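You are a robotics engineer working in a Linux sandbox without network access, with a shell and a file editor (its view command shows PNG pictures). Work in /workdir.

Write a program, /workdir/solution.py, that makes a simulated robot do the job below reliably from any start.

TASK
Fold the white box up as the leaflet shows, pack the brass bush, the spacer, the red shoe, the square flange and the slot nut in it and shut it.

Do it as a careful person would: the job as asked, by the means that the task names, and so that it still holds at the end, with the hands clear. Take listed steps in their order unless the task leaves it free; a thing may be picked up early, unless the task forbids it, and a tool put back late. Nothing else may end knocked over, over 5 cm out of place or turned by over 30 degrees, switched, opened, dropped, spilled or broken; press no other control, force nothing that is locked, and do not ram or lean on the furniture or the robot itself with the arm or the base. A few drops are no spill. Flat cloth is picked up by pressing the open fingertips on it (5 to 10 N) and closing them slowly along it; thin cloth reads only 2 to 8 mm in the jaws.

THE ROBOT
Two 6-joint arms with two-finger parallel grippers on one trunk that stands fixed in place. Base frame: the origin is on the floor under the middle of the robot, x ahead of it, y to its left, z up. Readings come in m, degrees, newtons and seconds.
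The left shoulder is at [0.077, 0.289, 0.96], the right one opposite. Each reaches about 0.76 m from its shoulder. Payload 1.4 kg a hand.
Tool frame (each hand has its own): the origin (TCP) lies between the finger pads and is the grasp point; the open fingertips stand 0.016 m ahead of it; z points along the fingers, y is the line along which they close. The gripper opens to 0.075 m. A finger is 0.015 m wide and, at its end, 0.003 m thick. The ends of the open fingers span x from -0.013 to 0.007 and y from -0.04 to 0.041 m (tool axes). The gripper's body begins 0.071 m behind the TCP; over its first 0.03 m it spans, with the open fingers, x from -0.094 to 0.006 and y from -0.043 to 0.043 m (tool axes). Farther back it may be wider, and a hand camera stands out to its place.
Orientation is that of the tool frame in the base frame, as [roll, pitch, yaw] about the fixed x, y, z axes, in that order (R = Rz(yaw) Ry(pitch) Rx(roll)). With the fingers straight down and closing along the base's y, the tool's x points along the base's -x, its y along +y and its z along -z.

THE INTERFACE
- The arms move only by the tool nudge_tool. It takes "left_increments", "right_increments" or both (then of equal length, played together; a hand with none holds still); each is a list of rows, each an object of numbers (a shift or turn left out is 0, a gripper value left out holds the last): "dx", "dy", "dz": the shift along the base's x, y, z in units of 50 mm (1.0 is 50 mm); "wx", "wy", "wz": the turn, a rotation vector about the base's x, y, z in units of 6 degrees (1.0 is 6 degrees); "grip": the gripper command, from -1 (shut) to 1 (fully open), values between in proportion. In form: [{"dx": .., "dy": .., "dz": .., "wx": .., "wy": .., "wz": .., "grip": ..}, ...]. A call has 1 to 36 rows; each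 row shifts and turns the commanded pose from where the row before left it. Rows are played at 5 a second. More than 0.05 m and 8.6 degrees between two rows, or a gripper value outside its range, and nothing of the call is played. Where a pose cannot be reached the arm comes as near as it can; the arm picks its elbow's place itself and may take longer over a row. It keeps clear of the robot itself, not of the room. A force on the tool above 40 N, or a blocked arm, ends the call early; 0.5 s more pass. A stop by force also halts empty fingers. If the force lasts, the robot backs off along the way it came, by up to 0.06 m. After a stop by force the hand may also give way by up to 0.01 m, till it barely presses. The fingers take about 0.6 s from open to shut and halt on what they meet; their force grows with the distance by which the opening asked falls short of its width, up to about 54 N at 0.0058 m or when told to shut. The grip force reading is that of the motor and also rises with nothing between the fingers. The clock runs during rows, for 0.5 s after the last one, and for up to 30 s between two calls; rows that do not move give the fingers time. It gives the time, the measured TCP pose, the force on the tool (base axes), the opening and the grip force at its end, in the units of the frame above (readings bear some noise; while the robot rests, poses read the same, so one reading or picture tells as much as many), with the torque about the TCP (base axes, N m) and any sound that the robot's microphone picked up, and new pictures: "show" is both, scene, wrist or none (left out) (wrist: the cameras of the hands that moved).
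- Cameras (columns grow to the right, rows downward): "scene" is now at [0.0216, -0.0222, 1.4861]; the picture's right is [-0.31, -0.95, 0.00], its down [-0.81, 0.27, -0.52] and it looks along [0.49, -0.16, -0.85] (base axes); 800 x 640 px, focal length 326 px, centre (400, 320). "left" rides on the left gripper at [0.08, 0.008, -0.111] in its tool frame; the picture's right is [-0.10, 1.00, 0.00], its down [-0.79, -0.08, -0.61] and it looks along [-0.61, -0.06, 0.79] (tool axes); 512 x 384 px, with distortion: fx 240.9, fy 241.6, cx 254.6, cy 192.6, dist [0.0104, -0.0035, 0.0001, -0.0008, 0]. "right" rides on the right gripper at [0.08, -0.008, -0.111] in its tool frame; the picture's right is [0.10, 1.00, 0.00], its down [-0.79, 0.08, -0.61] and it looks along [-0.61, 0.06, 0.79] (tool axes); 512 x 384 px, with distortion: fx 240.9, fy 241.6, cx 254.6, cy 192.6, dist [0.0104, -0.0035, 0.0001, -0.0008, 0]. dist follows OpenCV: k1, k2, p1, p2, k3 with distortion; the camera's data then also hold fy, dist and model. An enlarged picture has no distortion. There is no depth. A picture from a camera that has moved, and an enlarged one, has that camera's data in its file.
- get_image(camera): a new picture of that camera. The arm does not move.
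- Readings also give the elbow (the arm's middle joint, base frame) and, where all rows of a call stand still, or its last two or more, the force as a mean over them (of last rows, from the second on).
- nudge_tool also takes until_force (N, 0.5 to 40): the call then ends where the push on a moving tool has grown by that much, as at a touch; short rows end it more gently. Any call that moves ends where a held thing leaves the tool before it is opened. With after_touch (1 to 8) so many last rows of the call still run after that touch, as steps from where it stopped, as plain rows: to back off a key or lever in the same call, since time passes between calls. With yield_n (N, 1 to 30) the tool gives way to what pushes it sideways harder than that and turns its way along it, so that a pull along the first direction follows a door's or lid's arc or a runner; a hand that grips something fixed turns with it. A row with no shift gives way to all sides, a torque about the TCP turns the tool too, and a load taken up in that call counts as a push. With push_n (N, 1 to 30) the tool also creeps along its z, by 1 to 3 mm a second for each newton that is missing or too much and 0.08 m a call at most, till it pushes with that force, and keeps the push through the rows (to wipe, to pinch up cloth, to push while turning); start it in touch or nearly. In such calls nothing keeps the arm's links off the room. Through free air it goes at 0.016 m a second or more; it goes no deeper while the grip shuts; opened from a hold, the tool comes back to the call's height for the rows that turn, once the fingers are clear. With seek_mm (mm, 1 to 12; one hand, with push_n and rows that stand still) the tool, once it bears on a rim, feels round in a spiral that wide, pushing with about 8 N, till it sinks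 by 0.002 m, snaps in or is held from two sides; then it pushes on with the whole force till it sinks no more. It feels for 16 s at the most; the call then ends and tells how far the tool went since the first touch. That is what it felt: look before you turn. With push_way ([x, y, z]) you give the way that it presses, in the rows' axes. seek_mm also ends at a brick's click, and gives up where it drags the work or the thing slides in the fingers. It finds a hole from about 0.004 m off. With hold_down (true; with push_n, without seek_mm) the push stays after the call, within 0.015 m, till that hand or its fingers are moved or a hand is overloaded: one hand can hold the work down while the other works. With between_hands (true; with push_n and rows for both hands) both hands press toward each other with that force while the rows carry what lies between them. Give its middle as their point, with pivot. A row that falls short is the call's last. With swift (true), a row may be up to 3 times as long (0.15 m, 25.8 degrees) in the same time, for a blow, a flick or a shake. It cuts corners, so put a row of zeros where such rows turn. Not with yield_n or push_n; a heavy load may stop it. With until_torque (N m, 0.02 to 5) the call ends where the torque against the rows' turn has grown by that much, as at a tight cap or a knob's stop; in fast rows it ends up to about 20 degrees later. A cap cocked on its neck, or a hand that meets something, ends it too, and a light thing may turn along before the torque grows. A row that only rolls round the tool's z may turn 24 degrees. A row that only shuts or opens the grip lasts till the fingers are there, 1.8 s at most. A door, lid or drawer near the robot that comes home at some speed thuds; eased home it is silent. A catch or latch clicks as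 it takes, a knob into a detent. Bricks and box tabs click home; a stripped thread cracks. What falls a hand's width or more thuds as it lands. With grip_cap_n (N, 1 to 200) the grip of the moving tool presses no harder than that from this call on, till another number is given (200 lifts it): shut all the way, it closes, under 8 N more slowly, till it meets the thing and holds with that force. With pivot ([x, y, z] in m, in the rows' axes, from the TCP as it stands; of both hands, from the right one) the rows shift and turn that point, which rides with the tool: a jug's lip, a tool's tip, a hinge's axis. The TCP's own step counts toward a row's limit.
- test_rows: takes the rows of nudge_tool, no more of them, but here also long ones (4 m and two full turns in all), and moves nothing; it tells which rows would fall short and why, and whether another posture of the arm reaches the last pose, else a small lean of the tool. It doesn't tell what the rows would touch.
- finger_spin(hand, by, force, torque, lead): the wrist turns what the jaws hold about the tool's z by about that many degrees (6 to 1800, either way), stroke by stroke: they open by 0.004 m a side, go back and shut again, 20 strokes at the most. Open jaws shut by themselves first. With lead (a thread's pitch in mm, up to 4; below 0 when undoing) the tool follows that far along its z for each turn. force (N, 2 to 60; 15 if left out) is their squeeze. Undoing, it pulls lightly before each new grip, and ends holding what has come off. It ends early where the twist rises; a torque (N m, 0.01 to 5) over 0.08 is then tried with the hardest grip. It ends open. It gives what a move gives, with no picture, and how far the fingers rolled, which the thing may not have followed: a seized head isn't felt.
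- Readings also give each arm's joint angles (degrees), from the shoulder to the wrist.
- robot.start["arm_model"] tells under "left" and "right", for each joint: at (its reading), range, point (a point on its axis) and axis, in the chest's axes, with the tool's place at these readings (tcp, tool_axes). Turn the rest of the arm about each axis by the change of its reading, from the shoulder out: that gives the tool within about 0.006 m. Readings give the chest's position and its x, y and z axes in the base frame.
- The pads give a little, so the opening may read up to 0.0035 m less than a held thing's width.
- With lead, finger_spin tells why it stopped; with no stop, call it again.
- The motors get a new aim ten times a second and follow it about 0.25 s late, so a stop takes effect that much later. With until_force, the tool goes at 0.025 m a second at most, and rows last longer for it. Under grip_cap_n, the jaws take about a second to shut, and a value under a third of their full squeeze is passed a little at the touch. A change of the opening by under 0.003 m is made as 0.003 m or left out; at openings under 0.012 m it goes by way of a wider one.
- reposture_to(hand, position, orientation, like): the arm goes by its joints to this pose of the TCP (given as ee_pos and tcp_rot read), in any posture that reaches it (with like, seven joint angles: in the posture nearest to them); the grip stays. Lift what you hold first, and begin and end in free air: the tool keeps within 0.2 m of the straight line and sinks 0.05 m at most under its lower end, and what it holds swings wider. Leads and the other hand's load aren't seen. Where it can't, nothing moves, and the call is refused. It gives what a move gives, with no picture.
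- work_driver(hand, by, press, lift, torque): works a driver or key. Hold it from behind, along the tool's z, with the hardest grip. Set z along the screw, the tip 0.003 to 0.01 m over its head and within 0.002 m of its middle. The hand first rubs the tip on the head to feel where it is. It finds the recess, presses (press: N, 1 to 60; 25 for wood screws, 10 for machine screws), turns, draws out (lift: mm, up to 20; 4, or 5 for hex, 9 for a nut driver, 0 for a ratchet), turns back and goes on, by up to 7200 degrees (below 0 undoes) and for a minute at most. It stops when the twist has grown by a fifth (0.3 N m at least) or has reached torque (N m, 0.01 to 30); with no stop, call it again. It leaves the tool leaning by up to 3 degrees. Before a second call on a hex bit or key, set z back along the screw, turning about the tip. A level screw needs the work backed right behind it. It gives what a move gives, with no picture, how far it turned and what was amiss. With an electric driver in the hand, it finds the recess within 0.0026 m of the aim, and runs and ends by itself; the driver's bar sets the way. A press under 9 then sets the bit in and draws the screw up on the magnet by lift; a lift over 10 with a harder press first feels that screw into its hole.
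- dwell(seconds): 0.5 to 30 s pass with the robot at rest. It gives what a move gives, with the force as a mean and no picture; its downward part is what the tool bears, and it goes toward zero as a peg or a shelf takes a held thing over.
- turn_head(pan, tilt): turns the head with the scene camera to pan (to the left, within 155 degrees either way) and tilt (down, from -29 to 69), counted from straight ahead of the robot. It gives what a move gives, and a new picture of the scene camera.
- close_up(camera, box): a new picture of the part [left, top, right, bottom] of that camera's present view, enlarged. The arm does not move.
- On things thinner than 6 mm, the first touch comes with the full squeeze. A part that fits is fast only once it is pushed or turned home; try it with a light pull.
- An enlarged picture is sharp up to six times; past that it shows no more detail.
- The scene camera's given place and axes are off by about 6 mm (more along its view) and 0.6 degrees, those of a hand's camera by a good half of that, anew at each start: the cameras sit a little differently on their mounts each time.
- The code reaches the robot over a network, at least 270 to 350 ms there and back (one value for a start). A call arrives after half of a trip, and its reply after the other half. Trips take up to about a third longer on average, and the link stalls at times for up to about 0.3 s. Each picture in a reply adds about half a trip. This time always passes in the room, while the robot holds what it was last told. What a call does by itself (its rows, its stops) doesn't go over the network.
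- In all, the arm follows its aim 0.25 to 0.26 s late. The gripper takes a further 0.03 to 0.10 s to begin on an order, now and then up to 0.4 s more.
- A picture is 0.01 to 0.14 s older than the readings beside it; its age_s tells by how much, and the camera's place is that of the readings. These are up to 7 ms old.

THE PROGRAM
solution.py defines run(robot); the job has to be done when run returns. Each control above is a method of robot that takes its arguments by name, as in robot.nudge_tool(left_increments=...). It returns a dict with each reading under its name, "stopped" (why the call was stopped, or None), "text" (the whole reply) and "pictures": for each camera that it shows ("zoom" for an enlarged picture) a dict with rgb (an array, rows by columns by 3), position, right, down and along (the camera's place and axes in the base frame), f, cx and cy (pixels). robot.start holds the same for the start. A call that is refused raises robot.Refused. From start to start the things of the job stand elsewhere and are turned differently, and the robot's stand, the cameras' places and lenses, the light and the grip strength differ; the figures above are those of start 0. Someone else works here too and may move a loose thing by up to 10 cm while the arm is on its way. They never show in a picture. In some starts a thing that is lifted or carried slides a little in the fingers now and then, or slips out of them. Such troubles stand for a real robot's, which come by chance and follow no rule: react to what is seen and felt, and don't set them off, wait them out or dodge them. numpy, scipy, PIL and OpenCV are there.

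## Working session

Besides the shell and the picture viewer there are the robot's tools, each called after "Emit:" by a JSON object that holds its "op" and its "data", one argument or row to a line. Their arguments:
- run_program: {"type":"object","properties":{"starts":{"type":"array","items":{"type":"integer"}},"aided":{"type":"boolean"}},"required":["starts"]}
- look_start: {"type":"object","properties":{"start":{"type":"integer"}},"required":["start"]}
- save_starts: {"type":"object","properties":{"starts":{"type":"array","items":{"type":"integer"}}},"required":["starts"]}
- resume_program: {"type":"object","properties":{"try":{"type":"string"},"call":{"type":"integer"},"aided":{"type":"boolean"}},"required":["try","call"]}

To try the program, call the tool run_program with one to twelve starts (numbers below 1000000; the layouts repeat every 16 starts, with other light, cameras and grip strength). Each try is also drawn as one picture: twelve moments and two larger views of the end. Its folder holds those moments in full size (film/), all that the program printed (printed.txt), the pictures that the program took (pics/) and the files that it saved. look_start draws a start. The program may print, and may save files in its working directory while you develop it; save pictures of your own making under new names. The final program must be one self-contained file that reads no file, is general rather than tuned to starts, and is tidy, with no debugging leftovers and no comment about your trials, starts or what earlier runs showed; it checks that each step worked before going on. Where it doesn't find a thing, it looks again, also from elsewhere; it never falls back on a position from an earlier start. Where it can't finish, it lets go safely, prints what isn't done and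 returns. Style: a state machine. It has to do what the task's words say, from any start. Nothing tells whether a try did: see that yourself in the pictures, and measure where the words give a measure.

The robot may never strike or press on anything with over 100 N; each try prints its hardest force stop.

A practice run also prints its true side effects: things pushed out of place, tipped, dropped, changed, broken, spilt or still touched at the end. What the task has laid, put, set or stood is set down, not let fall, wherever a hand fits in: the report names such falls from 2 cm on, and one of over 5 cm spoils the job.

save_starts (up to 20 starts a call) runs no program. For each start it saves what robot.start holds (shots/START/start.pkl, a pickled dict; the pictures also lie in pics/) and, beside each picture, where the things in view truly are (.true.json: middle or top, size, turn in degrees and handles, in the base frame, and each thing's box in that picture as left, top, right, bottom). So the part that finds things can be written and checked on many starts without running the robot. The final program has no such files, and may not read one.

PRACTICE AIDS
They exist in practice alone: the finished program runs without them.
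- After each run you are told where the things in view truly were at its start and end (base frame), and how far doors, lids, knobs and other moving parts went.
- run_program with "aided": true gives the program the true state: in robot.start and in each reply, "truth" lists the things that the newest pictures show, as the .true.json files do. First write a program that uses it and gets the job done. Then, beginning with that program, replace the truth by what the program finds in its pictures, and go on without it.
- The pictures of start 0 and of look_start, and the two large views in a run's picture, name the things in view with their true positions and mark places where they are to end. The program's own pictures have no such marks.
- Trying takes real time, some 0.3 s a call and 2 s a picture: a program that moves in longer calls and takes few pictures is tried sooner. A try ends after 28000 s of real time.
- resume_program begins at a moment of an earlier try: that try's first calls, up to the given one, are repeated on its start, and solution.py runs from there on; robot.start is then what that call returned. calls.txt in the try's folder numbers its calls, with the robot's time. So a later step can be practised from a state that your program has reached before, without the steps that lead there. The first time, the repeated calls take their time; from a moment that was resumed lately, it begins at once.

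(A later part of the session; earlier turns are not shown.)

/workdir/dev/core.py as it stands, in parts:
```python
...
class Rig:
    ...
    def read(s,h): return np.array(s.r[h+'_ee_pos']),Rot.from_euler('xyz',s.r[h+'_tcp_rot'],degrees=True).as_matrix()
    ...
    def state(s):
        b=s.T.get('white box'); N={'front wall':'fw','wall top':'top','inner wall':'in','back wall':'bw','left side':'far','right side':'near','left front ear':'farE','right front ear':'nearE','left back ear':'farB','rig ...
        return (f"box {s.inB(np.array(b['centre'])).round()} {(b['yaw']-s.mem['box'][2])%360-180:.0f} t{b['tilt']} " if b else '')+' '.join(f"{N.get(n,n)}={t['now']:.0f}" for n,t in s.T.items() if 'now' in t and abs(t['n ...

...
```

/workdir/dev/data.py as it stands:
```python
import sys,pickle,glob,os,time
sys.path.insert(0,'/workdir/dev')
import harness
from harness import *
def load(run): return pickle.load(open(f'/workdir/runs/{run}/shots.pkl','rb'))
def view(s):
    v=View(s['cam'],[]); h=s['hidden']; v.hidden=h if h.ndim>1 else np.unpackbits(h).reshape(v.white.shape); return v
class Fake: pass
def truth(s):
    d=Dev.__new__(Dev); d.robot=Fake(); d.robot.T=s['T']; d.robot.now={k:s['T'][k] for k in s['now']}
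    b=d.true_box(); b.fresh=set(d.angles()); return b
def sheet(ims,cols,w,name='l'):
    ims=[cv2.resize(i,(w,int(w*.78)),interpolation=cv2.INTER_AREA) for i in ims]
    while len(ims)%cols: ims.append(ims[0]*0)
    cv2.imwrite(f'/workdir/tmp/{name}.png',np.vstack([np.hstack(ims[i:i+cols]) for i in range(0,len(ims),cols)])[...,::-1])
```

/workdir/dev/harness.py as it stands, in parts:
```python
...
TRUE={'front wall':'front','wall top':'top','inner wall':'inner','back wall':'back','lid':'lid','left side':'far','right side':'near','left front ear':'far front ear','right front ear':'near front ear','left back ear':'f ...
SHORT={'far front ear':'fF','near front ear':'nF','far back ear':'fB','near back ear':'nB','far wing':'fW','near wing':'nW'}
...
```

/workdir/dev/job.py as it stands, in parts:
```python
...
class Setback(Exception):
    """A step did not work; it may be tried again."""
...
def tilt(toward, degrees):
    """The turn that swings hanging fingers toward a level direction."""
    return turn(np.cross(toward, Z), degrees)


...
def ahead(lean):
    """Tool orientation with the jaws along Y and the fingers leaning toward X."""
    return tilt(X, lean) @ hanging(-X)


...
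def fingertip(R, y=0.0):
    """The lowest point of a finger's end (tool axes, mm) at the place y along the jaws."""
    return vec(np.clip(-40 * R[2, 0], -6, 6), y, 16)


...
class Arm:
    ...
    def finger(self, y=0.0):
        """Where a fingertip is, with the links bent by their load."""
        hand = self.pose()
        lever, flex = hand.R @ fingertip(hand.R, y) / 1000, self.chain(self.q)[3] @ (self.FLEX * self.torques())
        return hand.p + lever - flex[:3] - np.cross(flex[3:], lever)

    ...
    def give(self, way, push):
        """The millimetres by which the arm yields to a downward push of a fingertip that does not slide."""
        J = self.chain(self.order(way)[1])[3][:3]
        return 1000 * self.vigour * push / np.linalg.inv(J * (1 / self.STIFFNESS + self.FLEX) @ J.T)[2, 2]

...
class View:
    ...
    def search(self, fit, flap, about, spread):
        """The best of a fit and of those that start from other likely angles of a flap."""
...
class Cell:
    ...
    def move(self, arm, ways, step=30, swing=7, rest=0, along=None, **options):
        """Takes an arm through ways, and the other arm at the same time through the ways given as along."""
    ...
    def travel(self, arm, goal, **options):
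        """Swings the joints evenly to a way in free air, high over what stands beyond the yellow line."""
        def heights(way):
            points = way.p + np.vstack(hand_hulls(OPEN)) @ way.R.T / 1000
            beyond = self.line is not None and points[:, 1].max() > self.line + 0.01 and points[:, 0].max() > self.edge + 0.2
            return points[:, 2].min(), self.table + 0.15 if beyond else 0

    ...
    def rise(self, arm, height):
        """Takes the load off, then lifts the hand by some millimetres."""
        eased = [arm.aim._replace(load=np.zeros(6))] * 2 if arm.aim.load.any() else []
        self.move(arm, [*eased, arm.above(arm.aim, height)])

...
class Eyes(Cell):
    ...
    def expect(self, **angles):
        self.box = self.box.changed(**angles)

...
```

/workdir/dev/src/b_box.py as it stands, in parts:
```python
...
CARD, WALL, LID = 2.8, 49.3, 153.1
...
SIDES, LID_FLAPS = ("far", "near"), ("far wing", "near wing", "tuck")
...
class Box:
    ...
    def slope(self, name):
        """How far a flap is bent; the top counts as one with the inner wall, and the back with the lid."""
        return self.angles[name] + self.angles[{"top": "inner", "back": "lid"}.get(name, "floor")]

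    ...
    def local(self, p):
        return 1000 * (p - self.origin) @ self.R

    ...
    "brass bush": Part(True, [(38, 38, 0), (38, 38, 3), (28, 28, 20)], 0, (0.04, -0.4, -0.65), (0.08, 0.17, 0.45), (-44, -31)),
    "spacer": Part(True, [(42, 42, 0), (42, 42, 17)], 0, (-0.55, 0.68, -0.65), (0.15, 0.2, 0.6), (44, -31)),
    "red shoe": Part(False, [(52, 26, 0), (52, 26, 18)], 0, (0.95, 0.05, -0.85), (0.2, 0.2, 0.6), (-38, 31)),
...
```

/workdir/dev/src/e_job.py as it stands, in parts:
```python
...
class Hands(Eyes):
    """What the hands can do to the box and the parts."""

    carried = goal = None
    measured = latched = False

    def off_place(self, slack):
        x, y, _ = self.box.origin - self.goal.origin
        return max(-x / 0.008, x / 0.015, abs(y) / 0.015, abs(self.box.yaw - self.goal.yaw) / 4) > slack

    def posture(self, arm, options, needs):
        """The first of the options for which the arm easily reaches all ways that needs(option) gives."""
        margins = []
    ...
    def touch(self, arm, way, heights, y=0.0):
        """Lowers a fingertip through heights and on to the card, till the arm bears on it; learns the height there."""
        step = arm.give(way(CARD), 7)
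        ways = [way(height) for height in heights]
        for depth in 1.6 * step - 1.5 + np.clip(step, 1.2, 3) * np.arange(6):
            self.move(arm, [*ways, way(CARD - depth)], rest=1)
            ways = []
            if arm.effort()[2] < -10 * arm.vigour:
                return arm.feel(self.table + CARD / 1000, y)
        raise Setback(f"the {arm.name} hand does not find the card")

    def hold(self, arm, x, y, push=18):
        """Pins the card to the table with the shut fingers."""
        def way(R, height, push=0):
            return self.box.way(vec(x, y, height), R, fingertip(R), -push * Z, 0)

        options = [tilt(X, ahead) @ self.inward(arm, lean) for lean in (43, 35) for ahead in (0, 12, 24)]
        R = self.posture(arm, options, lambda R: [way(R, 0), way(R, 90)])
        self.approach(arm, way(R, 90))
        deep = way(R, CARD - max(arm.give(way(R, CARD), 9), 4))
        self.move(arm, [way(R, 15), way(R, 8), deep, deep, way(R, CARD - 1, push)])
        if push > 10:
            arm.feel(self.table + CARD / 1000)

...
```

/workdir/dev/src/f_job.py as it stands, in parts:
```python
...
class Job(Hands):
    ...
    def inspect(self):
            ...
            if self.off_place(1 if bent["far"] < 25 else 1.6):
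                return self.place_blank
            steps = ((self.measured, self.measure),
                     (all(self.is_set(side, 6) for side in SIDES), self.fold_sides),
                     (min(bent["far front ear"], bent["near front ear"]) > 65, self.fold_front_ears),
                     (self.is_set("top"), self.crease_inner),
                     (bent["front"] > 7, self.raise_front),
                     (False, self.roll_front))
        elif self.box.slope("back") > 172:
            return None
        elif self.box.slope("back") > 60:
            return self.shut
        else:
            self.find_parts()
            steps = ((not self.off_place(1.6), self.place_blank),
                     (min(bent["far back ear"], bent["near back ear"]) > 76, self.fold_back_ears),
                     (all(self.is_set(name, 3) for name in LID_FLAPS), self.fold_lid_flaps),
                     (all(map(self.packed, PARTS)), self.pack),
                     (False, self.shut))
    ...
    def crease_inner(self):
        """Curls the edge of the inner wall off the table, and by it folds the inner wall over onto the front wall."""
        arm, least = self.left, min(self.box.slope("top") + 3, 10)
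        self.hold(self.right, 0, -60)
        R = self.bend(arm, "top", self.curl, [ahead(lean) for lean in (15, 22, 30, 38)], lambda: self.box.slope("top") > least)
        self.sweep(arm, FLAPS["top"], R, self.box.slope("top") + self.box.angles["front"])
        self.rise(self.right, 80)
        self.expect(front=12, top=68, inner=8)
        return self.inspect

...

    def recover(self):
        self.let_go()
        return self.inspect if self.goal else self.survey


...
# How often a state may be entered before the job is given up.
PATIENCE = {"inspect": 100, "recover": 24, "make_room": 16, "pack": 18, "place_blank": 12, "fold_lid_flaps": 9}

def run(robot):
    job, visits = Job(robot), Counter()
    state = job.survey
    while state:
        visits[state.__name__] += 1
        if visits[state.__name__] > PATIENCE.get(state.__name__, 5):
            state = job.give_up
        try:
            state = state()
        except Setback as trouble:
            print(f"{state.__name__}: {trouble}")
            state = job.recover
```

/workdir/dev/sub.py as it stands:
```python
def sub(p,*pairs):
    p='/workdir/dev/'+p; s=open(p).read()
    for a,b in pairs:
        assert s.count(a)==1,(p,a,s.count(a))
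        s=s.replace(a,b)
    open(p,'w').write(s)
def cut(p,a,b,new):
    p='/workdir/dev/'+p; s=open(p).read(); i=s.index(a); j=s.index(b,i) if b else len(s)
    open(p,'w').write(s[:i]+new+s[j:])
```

```bash
cd /workdir; python3 - <<'E'
import pickle,re
c=pickle.load(open('/workdir/runs/116_start1/calls.pkl','rb'))
for n in(451,462,473,474,508):
    k,a,t=c[n-1]; print(n,[[round(r['dx']*50,1),round(r['dy']*50,1),round(r['dz']*50,1),round(r['wy']*6,1),round(r.get('grip',9),2)] for r in a['right_increments']],{x:a[x] for x in a if 'incre' not in x})
    print('   ',' | '.join(l[:250] for l in t.split('\n') if re.search('right_(ft|joint|torq)|stopped',l)))
E
sed -n '/== fold_lid_flaps 516/,/^536/p' runs/116_start1/log.txt | cut -c1-130;  sed -n '/== fold_sides 154/,/^226/p' runs/116_start1/log.txt | sed -n '28,80p' | cut -c1-130 | grep -v "touch\|1129"
```

```text
451 [[5.0, 0.8, -26.9, 2.0, 1.0], [4.8, 0.7, -26.7, 2.0, 1.0], [-0.0, 0.0, -10.9, -0.0, 1.0], [-0.0, 0.0, -6.0, -0.0, 1.0], [-0.0, 0.0, -14.5, -0.0, 1.0], [0.0, 0.0, 0.0, 0.0, 1.0]] {}
    right_ft_force: [-1.7, -0.5, 0.3] | right_torque: [0.0, -0.03, -0.01] | right_joint angles: [0.1, 58.6, 0.0, 68.8, 58.5, 89.9, -92.3] | stopped in row 6 (right hand): the force on the tool passed its limit at 40 N (the readings are from after the stop); the commanded pose is now the measured one
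462 [[5.1, 0.1, -26.0, 2.0, 1.0], [5.0, 0.4, -26.6, 2.0, 1.0], [-0.0, 0.0, -11.2, -0.0, 1.0], [-0.0, 0.0, -6.0, -0.0, 1.0], [-0.0, 0.0, -14.5, -0.0, 1.0], [0.0, 0.0, 0.0, 0.0, 1.0]] {}
    right_ft_force: [-3.5, 0.1, 0.8] | right_torque: [-0.03, 0.01, 0.0] | right_joint angles: [0.1, 58.0, 0.0, 70.0, 57.6, 90.0, -91.9] | stopped in row 6 (right hand): the force on the tool passed its limit at 40 N (the readings are from after the stop); the commanded pose is now the measured one
473 [[5.1, 0.2, -25.0, 2.0, 1.0], [4.8, 0.2, -24.4, 2.0, 1.0], [-0.0, 0.0, -15.6, -0.0, 1.0], [-0.0, 0.0, -6.0, -0.0, 1.0], [-0.1, 0.0, -14.5, -0.0, 1.0], [0.0, 0.0, 0.0, 0.0, 1.0]] {}
    right_ft_force: [-2.0, 1.1, 10.2] | right_torque: [0.16, -0.38, 0.09] | right_joint angles: [-0.1, 58.7, 0.0, 69.1, 57.9, 90.3, -92.1]
474 [[-0.0, 0.0, -3.0, -0.0, 1.0], [0.0, 0.0, 0.0, 0.0, 1.0]] {}
    right_ft_force: [-2.0, 1.2, 13.1] | right_torque: [0.19, -0.54, 0.1] | right_joint angles: [-0.1, 58.8, 0.0, 69.1, 57.9, 90.6, -92.1]
508 [[-9.7, 2.2, -3.1, 0.7, 9], [-0.0, 0.0, 0.0, 0.0, 9], [0.0, 0.0, 0.0, 0.0, 9], [0.0, 0.0, 0.0, 0.0, 0.56], [0.0, 0.0, 0.0, 0.0, 0.56], [0.0, 0.0, 0.0, 0.0, 0.56], [0.0, 0.0, 0.0, 0.0, 0.56]] {'grip_cap_n': 8}
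    right_ft_force: [-3.8, 1.0, 3.1] | right_torque: [0.0, -0.05, 0.0] | right_joint angles: [0.1, 54.2, 0.0, 77.8, 52.6, 90.6, -91.0] | stopped in row 4 (right hand): the force on the tool passed its limit at 40 N (the readings are from after the stop); the commanded pose is now the measured one
== fold_lid_flaps 516 1215.3
518 by r [ 402.5 -131. ] 1.8 [0.95] box[7 5 2] 0  | 
519 touch:1051 r [ 121 -222   -2] [  46 -221    3] g74.9 F [ 0 -1 -8] ft10 box[7 5 2] 0   
520 touch:1051 r [ 121 -222   -2] [  46 -222    3] g74.6 F [  0  -2 -11] ft14 box[7 5 2] 0   
521 curl:1129 r [ 120 -222   -2] [  46 -222    3] g74.6 F [  2   0 -16] ft19 box[7 5 2] 0   
522 curl:1137 r [ 115 -222   -2] [  51 -222    1] g64.6/7 F [  1   1 -17] ft18 box[9 5 2] 0   
523 curl:1149 r [  53 -219    4] [  64 -219   14] g15.0/0 F [-12   4  -5] ft11 box[6 5 2] 0 fW=152  
524 curl:1155 r [  46 -219   48] [ 117 -219   74] g74.9 F [-2  1  4] ft3 box[5 6 2] 0 fW=81  
526 by r [ 401.1 -130.2] 1.8 [0.93] box[6 5 2] 0  | 
527 touch:1051 r [  34 -220    0] [ 107 -220   15] g74.9 F [ 1 -1 -4] ft8 box[6 5 2] 0   
528 touch:1051 r [  34 -222    0] [ 107 -222   15] g74.9 F [ 2 -1 -8] ft13 box[6 5 2] 0   
529 touch:1051 r [  34 -222    0] [ 107 -221   15] g74.9 F [  4  -3 -13] ft19 box[6 5 2] 0   
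530 curl:1129 r [  35 -221    1] [ 108 -221   17] g74.6 F [  1   1 -13] ft16 box[6 5 2] 0   
531 curl:1137 r [  37 -222    2] [  94 -222   14] g58.2/0 F [  0   1 -13] ft15 box[7 5 2] 0 fW=88  
532 curl:1149 r [  41 -221    4] [  54 -221   12] g14.7/0 F [-5  2 -9] ft9 box[7 5 2] 0 fW=165  
533 curl:1152 r [  52 -220    5] [  38 -220    6] g14.7/0 F [  0   0 -12] ft14 box[7 5 2] 0 fW=172  
534 curl:1153 r [  41 -220    4] [  51 -220   10] g12.2/1 F [-4  2 -2] ft5 box[6 6 2] 0 fW=167  
535 curl:1155 r [  37 -220   51] [ 109 -220   71] g74.9 F [0 0 0] ft4 box[6 6 2] 0 fW=99  
537 by r [ 399.2 -128.9] 1.8 [0.89] box[8 5 2] 0  | 
== inspect 537 1270.4
539 locate [ 400.6 -129.7] 1.7 [0.96] box[7 6 2] 0  | 
== fold_lid_flaps 541 1277.0
543 by r [ 399.8 -129.1] 1.7 [0.93] box[7 5 2] 0  | 
544 touch:1051 r [-132 -221   -2] [ -57 -221    3] g74.9 F [ 1 -1 -4] ft7 box[7 5 2] 0   
545 touch:1051 r [-132 -221   -2] [ -57 -221    3] g74.6 F [  2  -2 -10] ft16 box[7 5 2] 0   
546 curl:1129 r [-133 -221   -2] [ -59 -221    2] g74.2 F [ -1   0 -16] ft17 box[7 5 2] 0   
547 curl:1137 r [-124 -220   -2] [ -63 -220    0] g61.1/9 F [-1  2 -7] ft17 box[5 4 2] 0   
548 curl:1149 r [ -69 -220    4] [-113 -220   29] g50.9/0 F [ 4  1 -9] ft14 box[6 5 2] 0 nW=4  
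549 curl:1155 r [ -58 -220   47] [-130 -220   66] g74.6 F [1 1 3] ft3 box[6 5 2] 0   
551 by r [ 400.5 -130.3] 1.3 [0.96] box[6 6 2] 1  | 
552 touch:1051 r [-128 -221   -1] [ -54 -220    4] g74.6 F [ 1 -2 -7] ft3 box[6 6 2] 1   
553 touch:1051 r [-128 -221   -1] [ -54 -221    4] g74.2 F [  1  -3 -14] ft9 box[6 6 2] 1   
554 curl:1129 r [-128 -220   -2] [ -54 -220    3] g74.2 F [ -2   0 -18] ft15 box[6 6 2] 1   
555 curl:1137 r [-123 -220   -2] [ -60 -220    1] g62.4/9 F [ -1   1 -13] ft15 box[5 5 2] 1   
556 curl:1149 r [ -66 -220    5] [-104 -221   33] g48.0/0 F [  5   1 -10] ft12 box[7 6 2] 1 nW=19  
557 curl:1155 r [ -57 -220   51] [-128 -220   73] g74.9 F [0 0 0] ft4 box[7 6 2] 1   
559 by r [ 401.2 -129.5] 1.8 [0.94] box[6 5 2] 0  | 
560 touch:1051 r [-126 -219   -2] [ -51 -219    3] g74.9 F [ 1 -1 -6] ft10 box[6 5 2] 0   
561 touch:1051 r [-126 -219   -1] [ -51 -219    4] g74.9 F [  1  -4 -14] ft10 box[6 5 2] 0   
562 curl:1129 r [-127 -220   -2] [ -53 -220    3] g74.2 F [ -2   0 -16] ft15 box[6 5 2] 0   
563 curl:1137 r [-122 -219   -2] [ -61 -218    1] g61.4/7 F [ -1   1 -12] ft16 box[4 5 2] 0   
567 curl:1149 r [ -59 -219    3] [ -84 -220   25] g33.6/0 F [0 0 2] ft1 box[18  9  2] 2 nW=35  STOP:row 8 (right hand): the held t
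568 curl:1155 r [ -48 -220   43] [-119 -220   68] g74.9 F [ 2  3 11] ft2 box[18  9  2] 3   
570 anchor right [ 3.5 -1.6 -5.3 -0.2 -1.1 -0.2] [ 0.1 -0.3 -0.5 -0.2 -0.2  0. ] 1.0
571 by r [ 413.1 -124.3] 4.2 [0.93] box[6 4 2] 1  | 
572 touch:1051 r [-122 -221   -2] [ -48 -221    3] g74.9 F [ 1 -1 -5] ft8 box[6 4 2] 1   
573 touch:1051 r [-122 -222   -2] [ -47 -222    3] g74.9 F [  1  -2 -12] ft11 box[6 4 2] 1   
574 curl:1129 r [-123 -222   -2] [ -49 -222    2] g74.6 F [ -2   1 -13] ft19 box[6 4 2] 1   
575 curl:1137 r [-113 -222   -2] [ -54 -221    1] g59.5/4 F [ -1   2 -10] ft11 box[5 4 2] -0 nW=39  
576 curl:1149 r [ -62 -220    7] [ -70 -220   13] g10.9/11 F [  5   1 -13] ft12 box[7 5 2] -0 nW=148  
577 curl:1155 r [ -49 -221   50] [-121 -221   73] g74.9 F [ 0  0 -1] ft3 box[9 5 2] 1 nW=76  
579 by r [ 416.1 -125.5] 4.0 [0.91] box[6 6 2] 1  | 
580 touch:1051 r [ -32 -220    1] [-105 -220   17] g74.9 F [-1 -1 -4] ft6 box[6 6 2] 1   
581 touch:1051 r [ -31 -220    1] [-104 -221   17] g74.6 F [-1 -2 -9] ft13 box[6 6 2] 1   
582 curl:1129 r [ -32 -220    2] [-105 -220   17] g74.6 F [ -2   1 -12] ft14 box[6 6 2] 1   
583 curl:1137 r [ -32 -220    2] [ -95 -221   16] g64.6/0 F [ -1   1 -13] ft13 box[5 6 2] 0 nW=80  
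584 curl:1149 r [ -38 -219    5] [ -52 -219   14] g16.6/0 F [  1   0 -15] ft13 box[5 6 2] 0 nW=164  
585 curl:1152 r [ -33 -220    6] [ -50 -220    6] g16.6/0 F [  0   0 -12] ft9 box[5 6 2] 0 nW=172  
586 curl:1153 r [ -36 -219    4] [ -50 -219   13] g16.6/0 F [ 1  0 -7] ft8 box[5 6 2] 0 nW=164  
587 curl:1155 r [ -32 -218   48] [-104 -218   68] g74.6 F [0 0 1] ft4 box[5 6 2] 0 nW=98  
589 by r [ 415.2 -125.5] 4.2 [0.93] box[6 6 2] -0  | 
== inspect 589 1380.0
591 locate [ 415.5 -124.6] 4.2 [0.94] box[6 5 2] -0  | 
== fold_lid_flaps 593 1387.0
595 by r [ 413.2 -125.3] 4.1 [0.93] box[8 6 2] -0  | 
596 touch:1051 r [   1 -328   -1] [   1 -254    4] g74.2 F [  1   0 -10] ft9 box[8 6 2] -0   
597 curl:1129 r [   0 -329   -1] [   0 -256    3] g73.9/0 F [  0  -2 -16] ft18 box[8 6 2] -0   
598 curl:1137 r [   1 -322   -1] [   1 -254    2] g68.2/10 F [  0  -2 -13] ft15 box[8 5 2] -0   
599 curl:1149 r [   1 -261    3] [   1 -305   33] g53.4/2 F [ -1   4 -11] ft13 box[8 9 2] -0 tuck=52 fB=83  
600 curl:1155 r [   0 -254   48] [  -1 -325   69] g74.6 F [0 0 1] ft2 box[8 9 2] -0 tuck=25  
602 by r [ 412.8 -120.4] 4.0 [0.91] box[9 4 2] -0  | 
603 touch:1051 r [  -3 -324   -1] [  -2 -250    3] g74.6 F [ 1  0 -5] ft11 box[9 4 2] -0   
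604 touch:1051 r [  -3 -324   -1] [  -2 -250    3] g74.2 F [  1   0 -11] ft16 box[9 4 2] -0   
605 curl:1129 r [  -2 -324   -1] [  -2 -250    3] g74.2 F [  0  -3 -15] ft17 box[9 4 2] -0   
606 curl:1137 r [  -1 -320   -1] [  -1 -249    1] g70.4/8 F [  0  -2 -12] ft18 box[9 4 2] -0   
607 curl:1149 r [   0 -257    3] [   0 -288   26] g38.4/0 F [ -1   5 -12] ft14 box[9 4 1] -0 tuck=103  
608 curl:1155 r [  -1 -250   46] [  -2 -321   69] g74.6 F [0 1 4] ft2 box[8 5 1] -0 tuck=53  
610 by r [ 412.9 -118.7] 4.3 [0.9] box[7 3 1] -0  | 
== inspect 610 1434.6
612 locate [ 415.  -120.1] 4.2 [0.97] box[5 5 1] -0  | 
== pack 614 1438.8
route brass bush ('left', 21, 0, -39, 4) 0.3
616 anchor left [-1.   0.9  2.3  0.2  0.3 -0.1] [-0.5 -0.   1.   0.2  0.3 -0.1] 1.0
617 brass bush [0.69] [-3.1 -1.3 -1. ] 0
618 transfer:1294 l [-134  220   32] [-92 264  32] g60.2/0 F [ 1 -1 -3] ft1 box[5 5 1] -0   
619 brass bush [0.63] [-2.1 -1.4 -0.7] 0
620 transfer:1294 l [-134  219    3] [-93 262   3] g60.2/0 F [1 0 1] ft1 box[5 5 1] -0   
621 transfer:1295 l [-123  232    2] [-104  251    2] g26.9/56 F [0 1 4] ft2 box[5 5 1] -0   
622 transfer:1299 l [-122  233   64] [-103  252   64] g26.9/56 F [-1  2 13] ft3 box[5 5 1] -0   
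624 set_down:1307 l [-50 -44   9] [-50 -17  10] g26.9/56 F [ 1  0 -2] ft1 box[5 5 1] -0   
625 set_down:1309 l [-49 -49   9] [-49 -13   9] g36.8/0 F [ 1  0 -1] ft2 box[5 5 1] -0   
== inspect 626 1468.8
628 locate [ 415.  -120.2] 4.2 [0.96] box[5 5 1] -0  | 
== pack 630 1475.1
route spacer ('right', 21, 0, 26, 4) 0.9
632 spacer [0.64] [-1.8 -2.3 -1.9] 0
633 transfer:1294 r [  2 196  31] [-22 255  31] g63.7/0 F [0 0 2] ft4 box[5 5 1] -0   
634 spacer [0.57] [-2.  -1.5 -2.4] 0
635 transfer:1294 r [  2 199   4] [-22 258   4] g63.7/0 F [ 1  0 -1] ft3 box[5 5 1] -0   
636 transfer:1295 r [ -2 209   3] [-17 247   3] g40.6/56 F [0 0 0] ft3 box[5 5 1] -0   
637 transfer:1299 r [ -1 210  62] [-16 248  62] g40.6/56 F [ 0 -1  3] ft4 box[5 5 1] -0   
639 set_down:1307 r [ 41 -50   7] [41 -9  7] g40.6/56 F [ 1  0 -2] ft0 box[5 5 1] -0   
640 set_down:1309 r [ 40 -56   5] [40 -5  5] g50.6/0 F [0 0 2] ft1 box[5 5 1] -0   
== inspect 641 1505.1
643 locate [ 415.  -120.2] 4.2 [0.96] box[5 5 1] -0  | 
== pack 645 1509.2
route red shoe ('left', 21, 0, -104, 4) 0.1
647 red shoe [0.96] [ 0.8 -0.8  0.4] 0
648 transfer:1294 l [ 32 234  33] [ 77 220  33] g47.7/0 F [0 0 3] ft1 box[5 5 1] -0   
649 red shoe [0.97] [ 1.1 -0.7  0.3] 0
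650 transfer:1294 l [ 33 234   6] [ 79 219   6] g47.7/0 F [0 0 1] ft1 box[5 5 1] -0   
651 transfer:1295 l [ 68 222   5] [ 44 230   6] g25.3/56 F [0 0 1] ft2 box[5 5 1] -0   
652 transfer:1299 l [ 45 229  65] [ 69 221  65] g25.3/56 F [0 1 5] ft3 box[5 5 1] -0   
654 set_down:1307 l [-46  19   9] [-46  45   9] g25.3/56 F [ 1  0 -2] ft3 box[5 5 1] -0   
655 set_down:1309 l [-47  16   6] [-47  51   6] g35.5/0 F [1 0 2] ft2 box[5 5 1] -0   
== inspect 656 1538.9
658 locate [ 415.  -120.2] 4.1 [0.95] box[5 5 1] -0  | 
== pack 660 1545.0
route square flange ('left', 28, 0, 70, 4) 1.0
662 square flange [1.0] [ 1.9 -1.3 -0.3] 0
663 transfer:1294 l [159 202  37] [ 96 229  37] g68.5/0 F [ 1  1 -5] ft1 box[5 5 1] -0   
664 square flange [1.0] [ 2.4 -1.2 -0.3] 0
665 transfer:1294 l [160 204   7] [ 97 231   7] g68.5/0 F [ 0  0 -2] ft1 box[5 5 1] -0   
666 transfer:1295 l [149 208   6] [108 226   6] g44.8/56 F [ 0  0 -1] ft4 box[5 5 1] -0   
667 transfer:1299 l [145 209  64] [104 226  64] g44.8/56 F [-1 -1  7] ft4 box[5 5 1] -0   
669 set_down:1307 l [37  7  9] [37 52  9] g44.8/56 F [ 1  0 -2] ft5 box[5 5 1] -0   
670 set_down:1309 l [36 56  9] [37  1 10] g55.0/0 F [ 1  0 -2] ft1 box[5 5 1] -0   
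== inspect 671 1575.3
673 locate [ 415.  -120.2] 4.2 [0.96] box[5 5 1] -0  | 
== pack 675 1581.0
route slot nut ('right', 21, 0, -2, 4) 0.7
677 slot nut [0.87] [-1.3 -2.  -0.9] 1
678 transfer:1294 r [-58 206  35] [-54 257  35] g50.6/0 F [ 1  0 -3] ft2 box[5 5 1] -0   
679 slot nut [0.81] [-1. -2. -1.] 1
680 transfer:1294 r [-58 206   8] [-54 256   8] g50.6/0 F [ 1  0 -4] ft1 box[5 5 1] -0   
681 transfer:1295 r [-57 222   8] [-55 240   8] g17.6/56 F [ 1  0 -4] ft2 box[5 5 1] -0   
682 transfer:1299 r [-55 222  63] [-53 240  63] g17.6/56 F [-1  0  3] ft3 box[5 5 1] -0   
684 set_down:1307 r [ -4 -43  11] [ -4 -26  11] g17.6/56 F [  3   1 -11] ft8 box[5 5 1] -0   
685 set_down:1309 r [ -3 -21  12] [ -4 -48  13] g27.5/0 F [  3   1 -13] ft1 box[5 5 1] -0   
== inspect 686 1611.0
688 locate [ 415.  -120.2] 4.2 [0.95] box[5 5 1] -0  | 
== shut 690 1615.5
692 by l [ 415.5 -121.5] 4.2 [0.92] box[5 6 1] -0  | 
693 clamp:1078 l [-1 72  7] [-1 83  7] g11.5/0 F [ 0  0 -1] ft1 box[5 6 1] -0   
694 clamp:1081 l [ 2 72  6] [ 2 82  6] g9.3/12 F [  0   0 -15] ft15 box[5 6 1] -0 top=86  
696 by r [ 413.4 -119. ] 4.3 [0.9] box[7 3 1] -0  | 
697 lift_lid:1589 r [  78 -237   20] g2.6/24 F [ 1  0 -3] ft2 box[7 3 1] -0 fW=100  
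698 lift_lid:1590 r [  75 -137  134] g5.4/11 F [0 4 5] ft4 box[7 3 3] -0 tilt1 fW=99 lid=2  
699 lift_lid:1591 r [  65 -199   92] [  94 -199   97] g29.4/0 F [ 1 -1 -4] ft2 box[4 2 1] -2 fW=98 lid=8  
702 locate [ 411.4 -122.2] 1.5 [0.97] box[6 5 1] 1 fB=83 | top~189/181 fF~83/90 nF~96/90
705 shut:1568 r [ -1 -54 156] g0.0 F [ 1  9 -5] ft11 box[6 5 1] 1 tuck=45 lid=31  
706 unclamp:1085 l [ 1 67  6] [ 0 91  6] g24.3/0 F [0 0 1] ft3 box[7 8 1] -0 inner=93 top=86 lid=30 tuck=40  
707 unclamp:1086 l [  4 176  89] [  3 200  89] g24.3/0 F [-1  0  1] ft3 box[7 8 1] -0 tuck=41 lid=23  
708 shut:1572 r [ -1   5 131] g0.0 F [ 1  4 -6] ft2 box[7 8 1] -0 lid=45 back=90  
709 shut:1573 r [  0 -90  36] [  0 -27  77] g74.9 F [ 0  2 -3] ft4 box[ 7 15  1] 1 lid=57 fB=90 nB=90 tuck=42  
710 locate [ 412.5 -112.9] 1.3 [0.89] box[6 6 1] 1  | 
== tuck_in 710 1683.7
712 tuck_in:1612 l [-4 54 74] g0.0 F [ 1 -5  0] ft7 box[ 5 14  1] 1 tuck=113 lid=52  
712 tuck_in:1612 r [ -1 -86  40] [ -1 -26  85] g74.9 F [ 1  6 -6] ft8 box[ 5 14  1] 1   
713 tuck_in:1614 l [-7 76 50] g0.0 F [ 0 -2  6] ft4 box[ 5 21  1] 2 tuck=115 lid=74  
713 tuck_in:1614 r [ -1 -79  38] [-1 -9 65] g74.9 F [  1   2 -11] ft10 box[ 5 21  1] 2   
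714 tuck_in:1616 l [ -3 100  59] g0.0 F [-1  3  6] ft4 box[ 5 21  1] 2 tuck=92 back=86 lid=82 fB=89  
714 tuck_in:1616 r [ -1 -82  36] [ -1 -11  60] g74.9 F [ 1  0 -6] ft5 box[ 5 21  1] 2   
715 tuck_in:1617 r [  0 -84  35] [  0 -11  53] g74.9 F [ 0 -1 -6] ft4 box[ 5 21  1] 2 back=87 tuck=90 lid=89  
== inspect 717 1699.3
720 locate [412.3 -97.4] 2.3 [0.91] box[5 5 1] 1  | 
end {}
186 curl:1155 r [-73 -49  59] [-144  -49   81] g74.6 F [1 0 0] ft3 box[7 5 1] 0   
188 by r [ 421.2 -141.9] 1.0 [0.98] box[7 6 1] -0  | 
191 curl:1137 r [-137  -48   -1] [-76 -48   1] g61.8/3 F [  3   0 -18] ft10 box[5 6 1] -0   
192 curl:1149 r [-71 -49   5] [-116  -50   30] g51.8/0 F [  4   0 -16] ft16 box[16  6  1] -0   
193 curl:1155 r [-70 -48  60] [-142  -49   80] g74.9 F [ 0 -1 -1] ft4 box[16  6  1] -0   
195 by r [ 429.7 -141.3] 1.3 [0.98] box[7 5 1] -0  | 
199 curl:1137 r [-139  -52   -1] [-78 -52   0] g61.1/9 F [  2   1 -16] ft14 box[3 5 1] -0   
200 curl:1149 r [-74 -53   5] [-120  -53   33] g54.1/0 F [  4   1 -17] ft15 box[11  5  1] -0 far=68  
201 curl:1155 r [-68 -47  55] [-140  -48   76] g74.9 F [ 0 -1  2] ft1 box[11  5  1] -0   
203 by r [ 434.2 -140.9] 1.1 [0.98] box[7 5 1] -0  | 
206 curl:1137 r [-136  -50   -2] [-74 -50   0] g62.7/6 F [  2   0 -15] ft9 box[5 6 1] -0   
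207 curl:1149 r [-69 -50   5] [-117  -50   32] g55.4/0 F [  3   0 -18] ft17 box[20  6  1] -0   
208 curl:1155 r [-68 -48  61] [-140  -48   81] g74.6 F [-1 -1 -4] ft1 box[20  6  1] -0   
210 by r [ 447.7 -140.8] 1.0 [0.98] box[6 6 1] -0  | 
214 curl:1137 r [-139  -51   -2] [-76 -51   0] g62.7/9 F [  2   0 -15] ft13 box[2 6 1] -0   
215 curl:1149 r [-74 -52   5] [-119  -52   32] g53.1/0 F [  5   1 -16] ft17 box[12  5  1] -0 near=3  
216 curl:1155 r [-69 -50  57] [-141  -51   78] g74.6 F [1 0 2] ft4 box[12  5  1] -0   
218 by r [ 453.1 -141.2] 0.9 [0.98] box[7 5 1] 0  | 
222 curl:1137 r [-138  -51   -1] [-76 -51   1] g62.4/3 F [  2   1 -17] ft12 box[4 6 1] 0   
223 curl:1149 r [-72 -51   6] [-117  -51   35] g53.8/1 F [  5   1 -16] ft18 box[18  5  1] 0 near=43  
224 curl:1155 r [-68 -49  58] [-139  -49   80] g74.9 F [0 0 1] ft4 box[18  5  1] 0 near=17  
226 by r [ 463.6 -140.5] 0.5 [0.98] box[7 4 1] 0  | 
```

```bash
cd /workdir/dev; cat > fin.py <<'E'
from data import *
ims=[]
for r in sys.argv[1:]:
  for d in sorted(glob.glob(f'/workdir/runs/{r}*')):
    S=load(os.path.basename(d)); s=S[-1]; T=s['T']
    print(os.path.basename(d),{SHORT.get(TRUE[n],TRUE[n]):(round(T[n]['now']),'*'*(n in s['now'])) for n in('back wall','lid','lid flap','left lid wing','right lid wing')},{k:round(s['box'][2][k]) for k in('back','lid','tuck')},s['now'][:30] if 0 else '')
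    ims.append(s['cam']['rgb'])
sheet(ims,min(len(ims),4),400 if len(ims)>2 else 640)
E
python3 fin.py 116; python3 -c "
import pickle
S=pickle.load(open('/workdir/runs/116_start1/shots.pkl','rb'))
for s in S[-3:]: print(s['n'],s['now'])"
```

```text
116_start1 {'back': (87, ''), 'lid': (89, ''), 'tuck': (90, ''), 'fW': (98, ''), 'nW': (97, '')} {'back': 88, 'lid': 94, 'tuck': 82} 
116_start7 {'back': (87, ''), 'lid': (92, ''), 'tuck': (87, ''), 'fW': (94, ''), 'nW': (97, '')} {'back': 92, 'lid': 91, 'tuck': 90} 
710 ['white box', 'brass bush', 'inside', 'spacer', 'red shoe', 'square flange', 'slot nut', 'back wall', 'lid', 'left back ear', 'right back ear', 'left lid wing', 'right lid wing', 'lid flap', 'wall top', 'left side']
720 ['white box', 'brass bush', 'inside', 'spacer', 'red shoe', 'square flange', 'slot nut', 'black collet nut', 'yellow marker ring', 'red marker ring', 'spring collet', 'bare collet chuck', 'collet stand']
721 ['white box', 'brass bush', 'inside', 'spacer', 'red shoe', 'square flange', 'slot nut', 'black collet nut', 'yellow marker ring', 'red marker ring', 'spring collet', 'bare collet chuck', 'collet stand']
```

View /workdir/tmp/l.png

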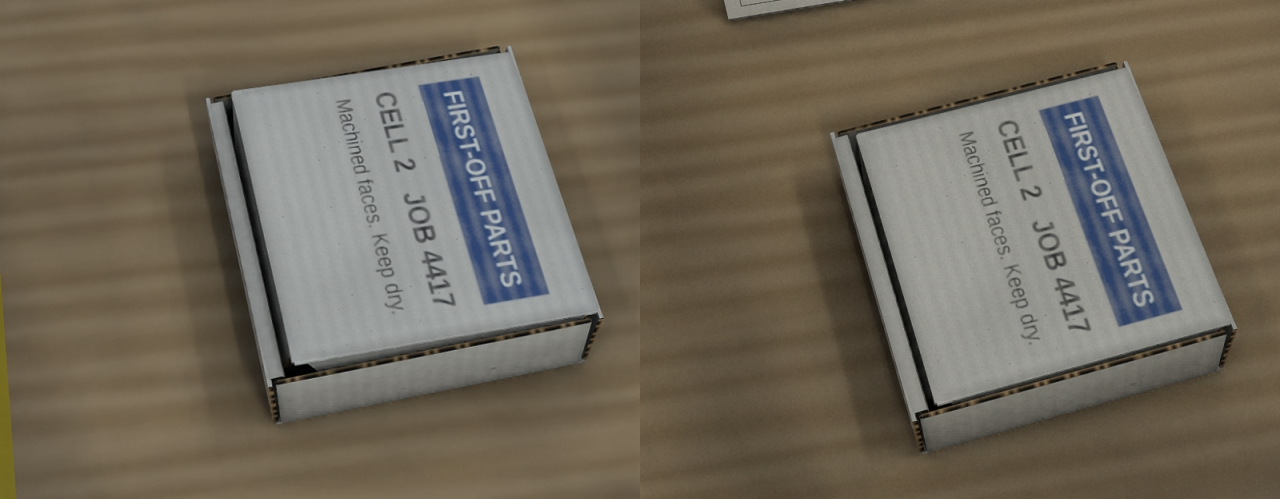

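```bash
cd /workdir/dev; python3 - <<'E'
exec(open('/workdir/dev/sub.py').read())
sub('src/b_box.py',('(-0.55, 0.68, -0.65), (0.15, 0.2, 0.6)','(-0.48, 0.62, -0.75), (0.17, 0.2, 0.7)'))
sub('src/e_job.py',('''        ways = [way(height) for height in heights]
        for depth in 1.6 * step - 1.5 + np.clip(step, 1.2, 3) * np.arange(6):
            self.move(arm, [*ways, way(CARD - depth)], rest=1)
            ways = []
''','''        depths = 1.6 * step - 1.5 + np.clip(step, 1.2, 3) * np.arange(6)
        ways = [way(height) for height in (*heights, *np.arange(heights[-1] - 4, CARD - depths[0], -4))]
        for depth in depths:
            self.move(arm, [*ways, way(CARD - depth)], rest=1)
            ways = []
'''),('''        deep = way(R, CARD - max(arm.give(way(R, CARD), 9), 4))
        self.move(arm, [way(R, 15), way(R, 8), deep, deep, way(R, CARD - 1, push)])
''','''        deep = CARD - max(arm.give(way(R, CARD), 9), 4)
        self.move(arm, [way(R, height) for height in (15, *np.arange(8, deep, -4), deep, deep)] + [way(R, CARD - 1, push)])
'''),('measured = latched = False','measured = latched = pressed = False'))
sub('src/f_job.py',('''        elif self.box.slope("back") > 172:
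            return None
''','''        elif self.box.slope("back") > 166 and min(bent[name] for name in LID_FLAPS) > 65:
            return None if self.pressed and self.box.slope("back") > 174 else self.press_lid
'''),('''        arm, least = self.left, min(self.box.slope("top") + 3, 10)
        self.hold(self.right, 0, -60)''','''        arm, least = self.left, min(self.box.slope("top") + 3, 10)
        self.hold(self.right, 0, -66)'''),
('''    def recover(self):''','''    def press_lid(self):
        """Presses the lid down until it is level with the front wall, on which the other finger comes to stand."""
        def way(R, height, push=0):
            return self.box.way(vec(0, 76, height), R, fingertip(R, 15), -push * Z, 30)

        arm, top = self.left, WALL + CARD
        R = self.posture(arm, [tilt(Y, 3) @ ahead(lean) for lean in (18, 26, 34)], lambda R: [way(R, top), way(R, top + 55)])
        self.travel(arm, way(R, top + 55), grip_cap_n=200)
        self.move(arm, [way(R, top + height) for height in (24, 16, 8, 4, 0, -3)] + [way(R, top - 1, 10)], rest=4)
        self.pressed = self.box.local(arm.finger(15))[2] < top + 6
        self.rise(arm, 55)
        if not self.pressed:
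            raise Setback("the lid does not go down")
        self.expect(back=88, lid=92)
        return self.inspect

    def recover(self):'''),('PATIENCE.get(state.__name__, 5)','PATIENCE.get(state.__name__, 8)'),('"fold_lid_flaps": 9','"fold_lid_flaps": 12'))
E
OMP_NUM_THREADS=1 python3 t6.py | grep "^. spacer"; cat > brief.sh <<'E'
#!/usr/bin/env python3
"""one line a state: setbacks, stroke results, vision mismatches"""
import sys,glob,re
for d in sorted(glob.glob('/workdir/runs/'+sys.argv[1]+'*')):
    out=[d.split('/')[-1]]
    for l in open(d+'/log.txt'):
        w=l.split()
        if not w: continue
        ang=' '.join(re.findall(r'[a-zA-Z]+=-?\d+|tilt\d+',l)); f=w[1].split(':')[0] if len(w)>1 else ''
        if w[0]=='==':
            if w[1] not in('inspect','recover'): out.append('' ); out[-1]=f'{w[2]} {w[1]}:'
        elif w[0]=='SETBACK': out[-1]+=' **'+re.sub(r'a move was stopped \((stopped )?','',l[8:]).strip()[:75]+'**'
        elif 'Error' in l or w[0]=='File': out[-1]+='\n'+l.rstrip()[:150]
        elif f in('by','locate'):
            sh=re.search(r'\] -?[\d.]+ \[(.*?)\]',l).group(1); mis=l.split('|')[1].strip()
            if ',' in sh or not sh or float(sh)<.8 or mis: out[-1]+=f' <{w[0]} {f} {sh} {mis}>'
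        elif f=='parts' and (re.search('[a-z]\[|TILT',l) or l.count(',')>9): out[-1]+=' <'+l.strip()[:130]+'>'
        elif f=='hand' and float(w[-1])<.8: out[-1]+=f' <{w[0]} hand {w[-1]}>'
        elif w[0]=='route': out[-1]+=' '+w[2]+(w[3][2]+w[4][:-1] if len(w)>5 else w[-2][0])
        elif f in('curl','sweep') and ang and re.search(r'g7[45]\.\d ',l) and not re.search(r'-(1\d|2\d)\] ft',l): out[-1]+=' '+re.sub(r' ?[fn][FB]=-?\d+','',ang).strip().replace(' ',',')
        elif f=='curl' and 'ft' in l and re.search(r' \d\d\] .* g7[45]\.\d ',l) and re.search(r'F \[ *-?\d +-?\d +-?\d\]',l): out[-1]+=' .'
        elif f in('tuck_in','press_lid','shut','lift_lid','raise_front') and ang: out[-1]+=' '+ang.replace(' ',',')
        elif f=='roll_front' and 'click' in l: out[-1]+=f' {w[0]}'+'!'*l.count('click')
        if 'APART' in l and int(l.split('APART')[1])<15: out[-1]+=' APART'+l.split('APART')[1].strip()
        if 'thud' in l: out[-1]+=' THUD'
    s='\n'.join(out); print(re.sub(r'\n(\d+ )(pack|make_room|place_blank|measure|fold_lid_flaps|fold_\w+_ears):',r' | \1\2:',s)+'\n')
E
./brief.sh 116_start1
```

```text
0 spacer 26 d [1.1, 1.87, 2.57] yaw [0.0, 0.0, 0.0] score [0.75, 0.94, 0.96] false [0.2, 0.26, 0.36] t [0.1]
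1 spacer 16 d [2.59, 4.8, 7.69] yaw [0.0, 0.0, 0.0] score [0.52, 0.62, 0.94] false [0.17, 0.19, 0.2] t [0.04]
116_start1
0 survey: | 24 make_room: ('left',,0 | 39 make_room: nutl21 | 54 make_room: flangel21 | 69 make_room: bushr21 | 84 place_blank: | 95 place_blank: | 110 place_blank: | 125 measure:
154 fold_sides: far=15 far=34 far=69 . . . . . near=17 **the box has left its place** | 232 place_blank:
242 fold_sides: near=28 near=42 near=74 far=86 near=60 near=89 | 303 fold_front_ears:
330 crease_inner: inner=0,top=4 inner=1,top=6 inner=14,front=16,top=121,far=88,near=89 top=124 inner=4,top=66,front=13 | 361 place_blank: | 372 place_blank:
388 roll_front: 401!! | 411 fold_back_ears: | 440 fold_lid_flaps: . **in row 6 (right hand): the force on the tool passed its limit at 40 N (the ** | 459 fold_lid_flaps: **in row 6 (right hand): the force on the tool passed its limit at 40 N (the ** | 470 fold_lid_flaps: <472 by 0.94 fW~7/0> . . . fW=41 **in row 4 (right hand): the force on the tool passed its limit at 40 N (the ** | 516 fold_lid_flaps: fW=81 fW=99 | 541 fold_lid_flaps: . . nW=76 nW=98 | 593 fold_lid_flaps: tuck=25 tuck=53 | 614 pack: bushl21 | 630 pack: ('right',,0 | 645 pack: shoel21 | 660 pack: flangel28 | 675 pack: nutr21
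690 shut: fW=100 tilt1,fW=99,lid=2 fW=98,lid=8 <702 locate 0.97 top~189/181 fF~83/90 nF~96/90> tuck=45,lid=31 lid=45,back=90 lid=57,fB=90,nB=90,tuck=42
710 tuck_in: tuck=113,lid=52 tuck=115,lid=74 tuck=92,back=86,lid=82,fB=89 back=87,tuck=90,lid=89
/workdir/dev/./brief.sh:17: SyntaxWarning: invalid escape sequence '\['
  elif f=='parts' and (re.search('[a-z]\[|TILT',l) or l.count(',')>9): out[-1]+=' <'+l.strip()[:130]+'>'
```

```bash
cd /workdir/dev; sed -i "s/re.search('\[a-z\]/re.search(r'[a-z]/; s/elif w\[0\]=='route': .*/elif w[0]=='route': out[-1]+=' '+re.sub(r\"route .*?(\\\\w+) (\\\\(.(.)\\\\w+., (\\\\d+).*|(None).*)\",r'\\\\1.\\\\3\\\\4\\\\5',l.strip())/" brief.sh; ./brief.sh 116_start7 | head -2; python3 -c "import harness"
```

```text
116_start7
0 survey: | 20 make_room: spacer.l21 | 35 place_blank: | 47 place_blank: | 61 place_blank: | 71 measure:
```

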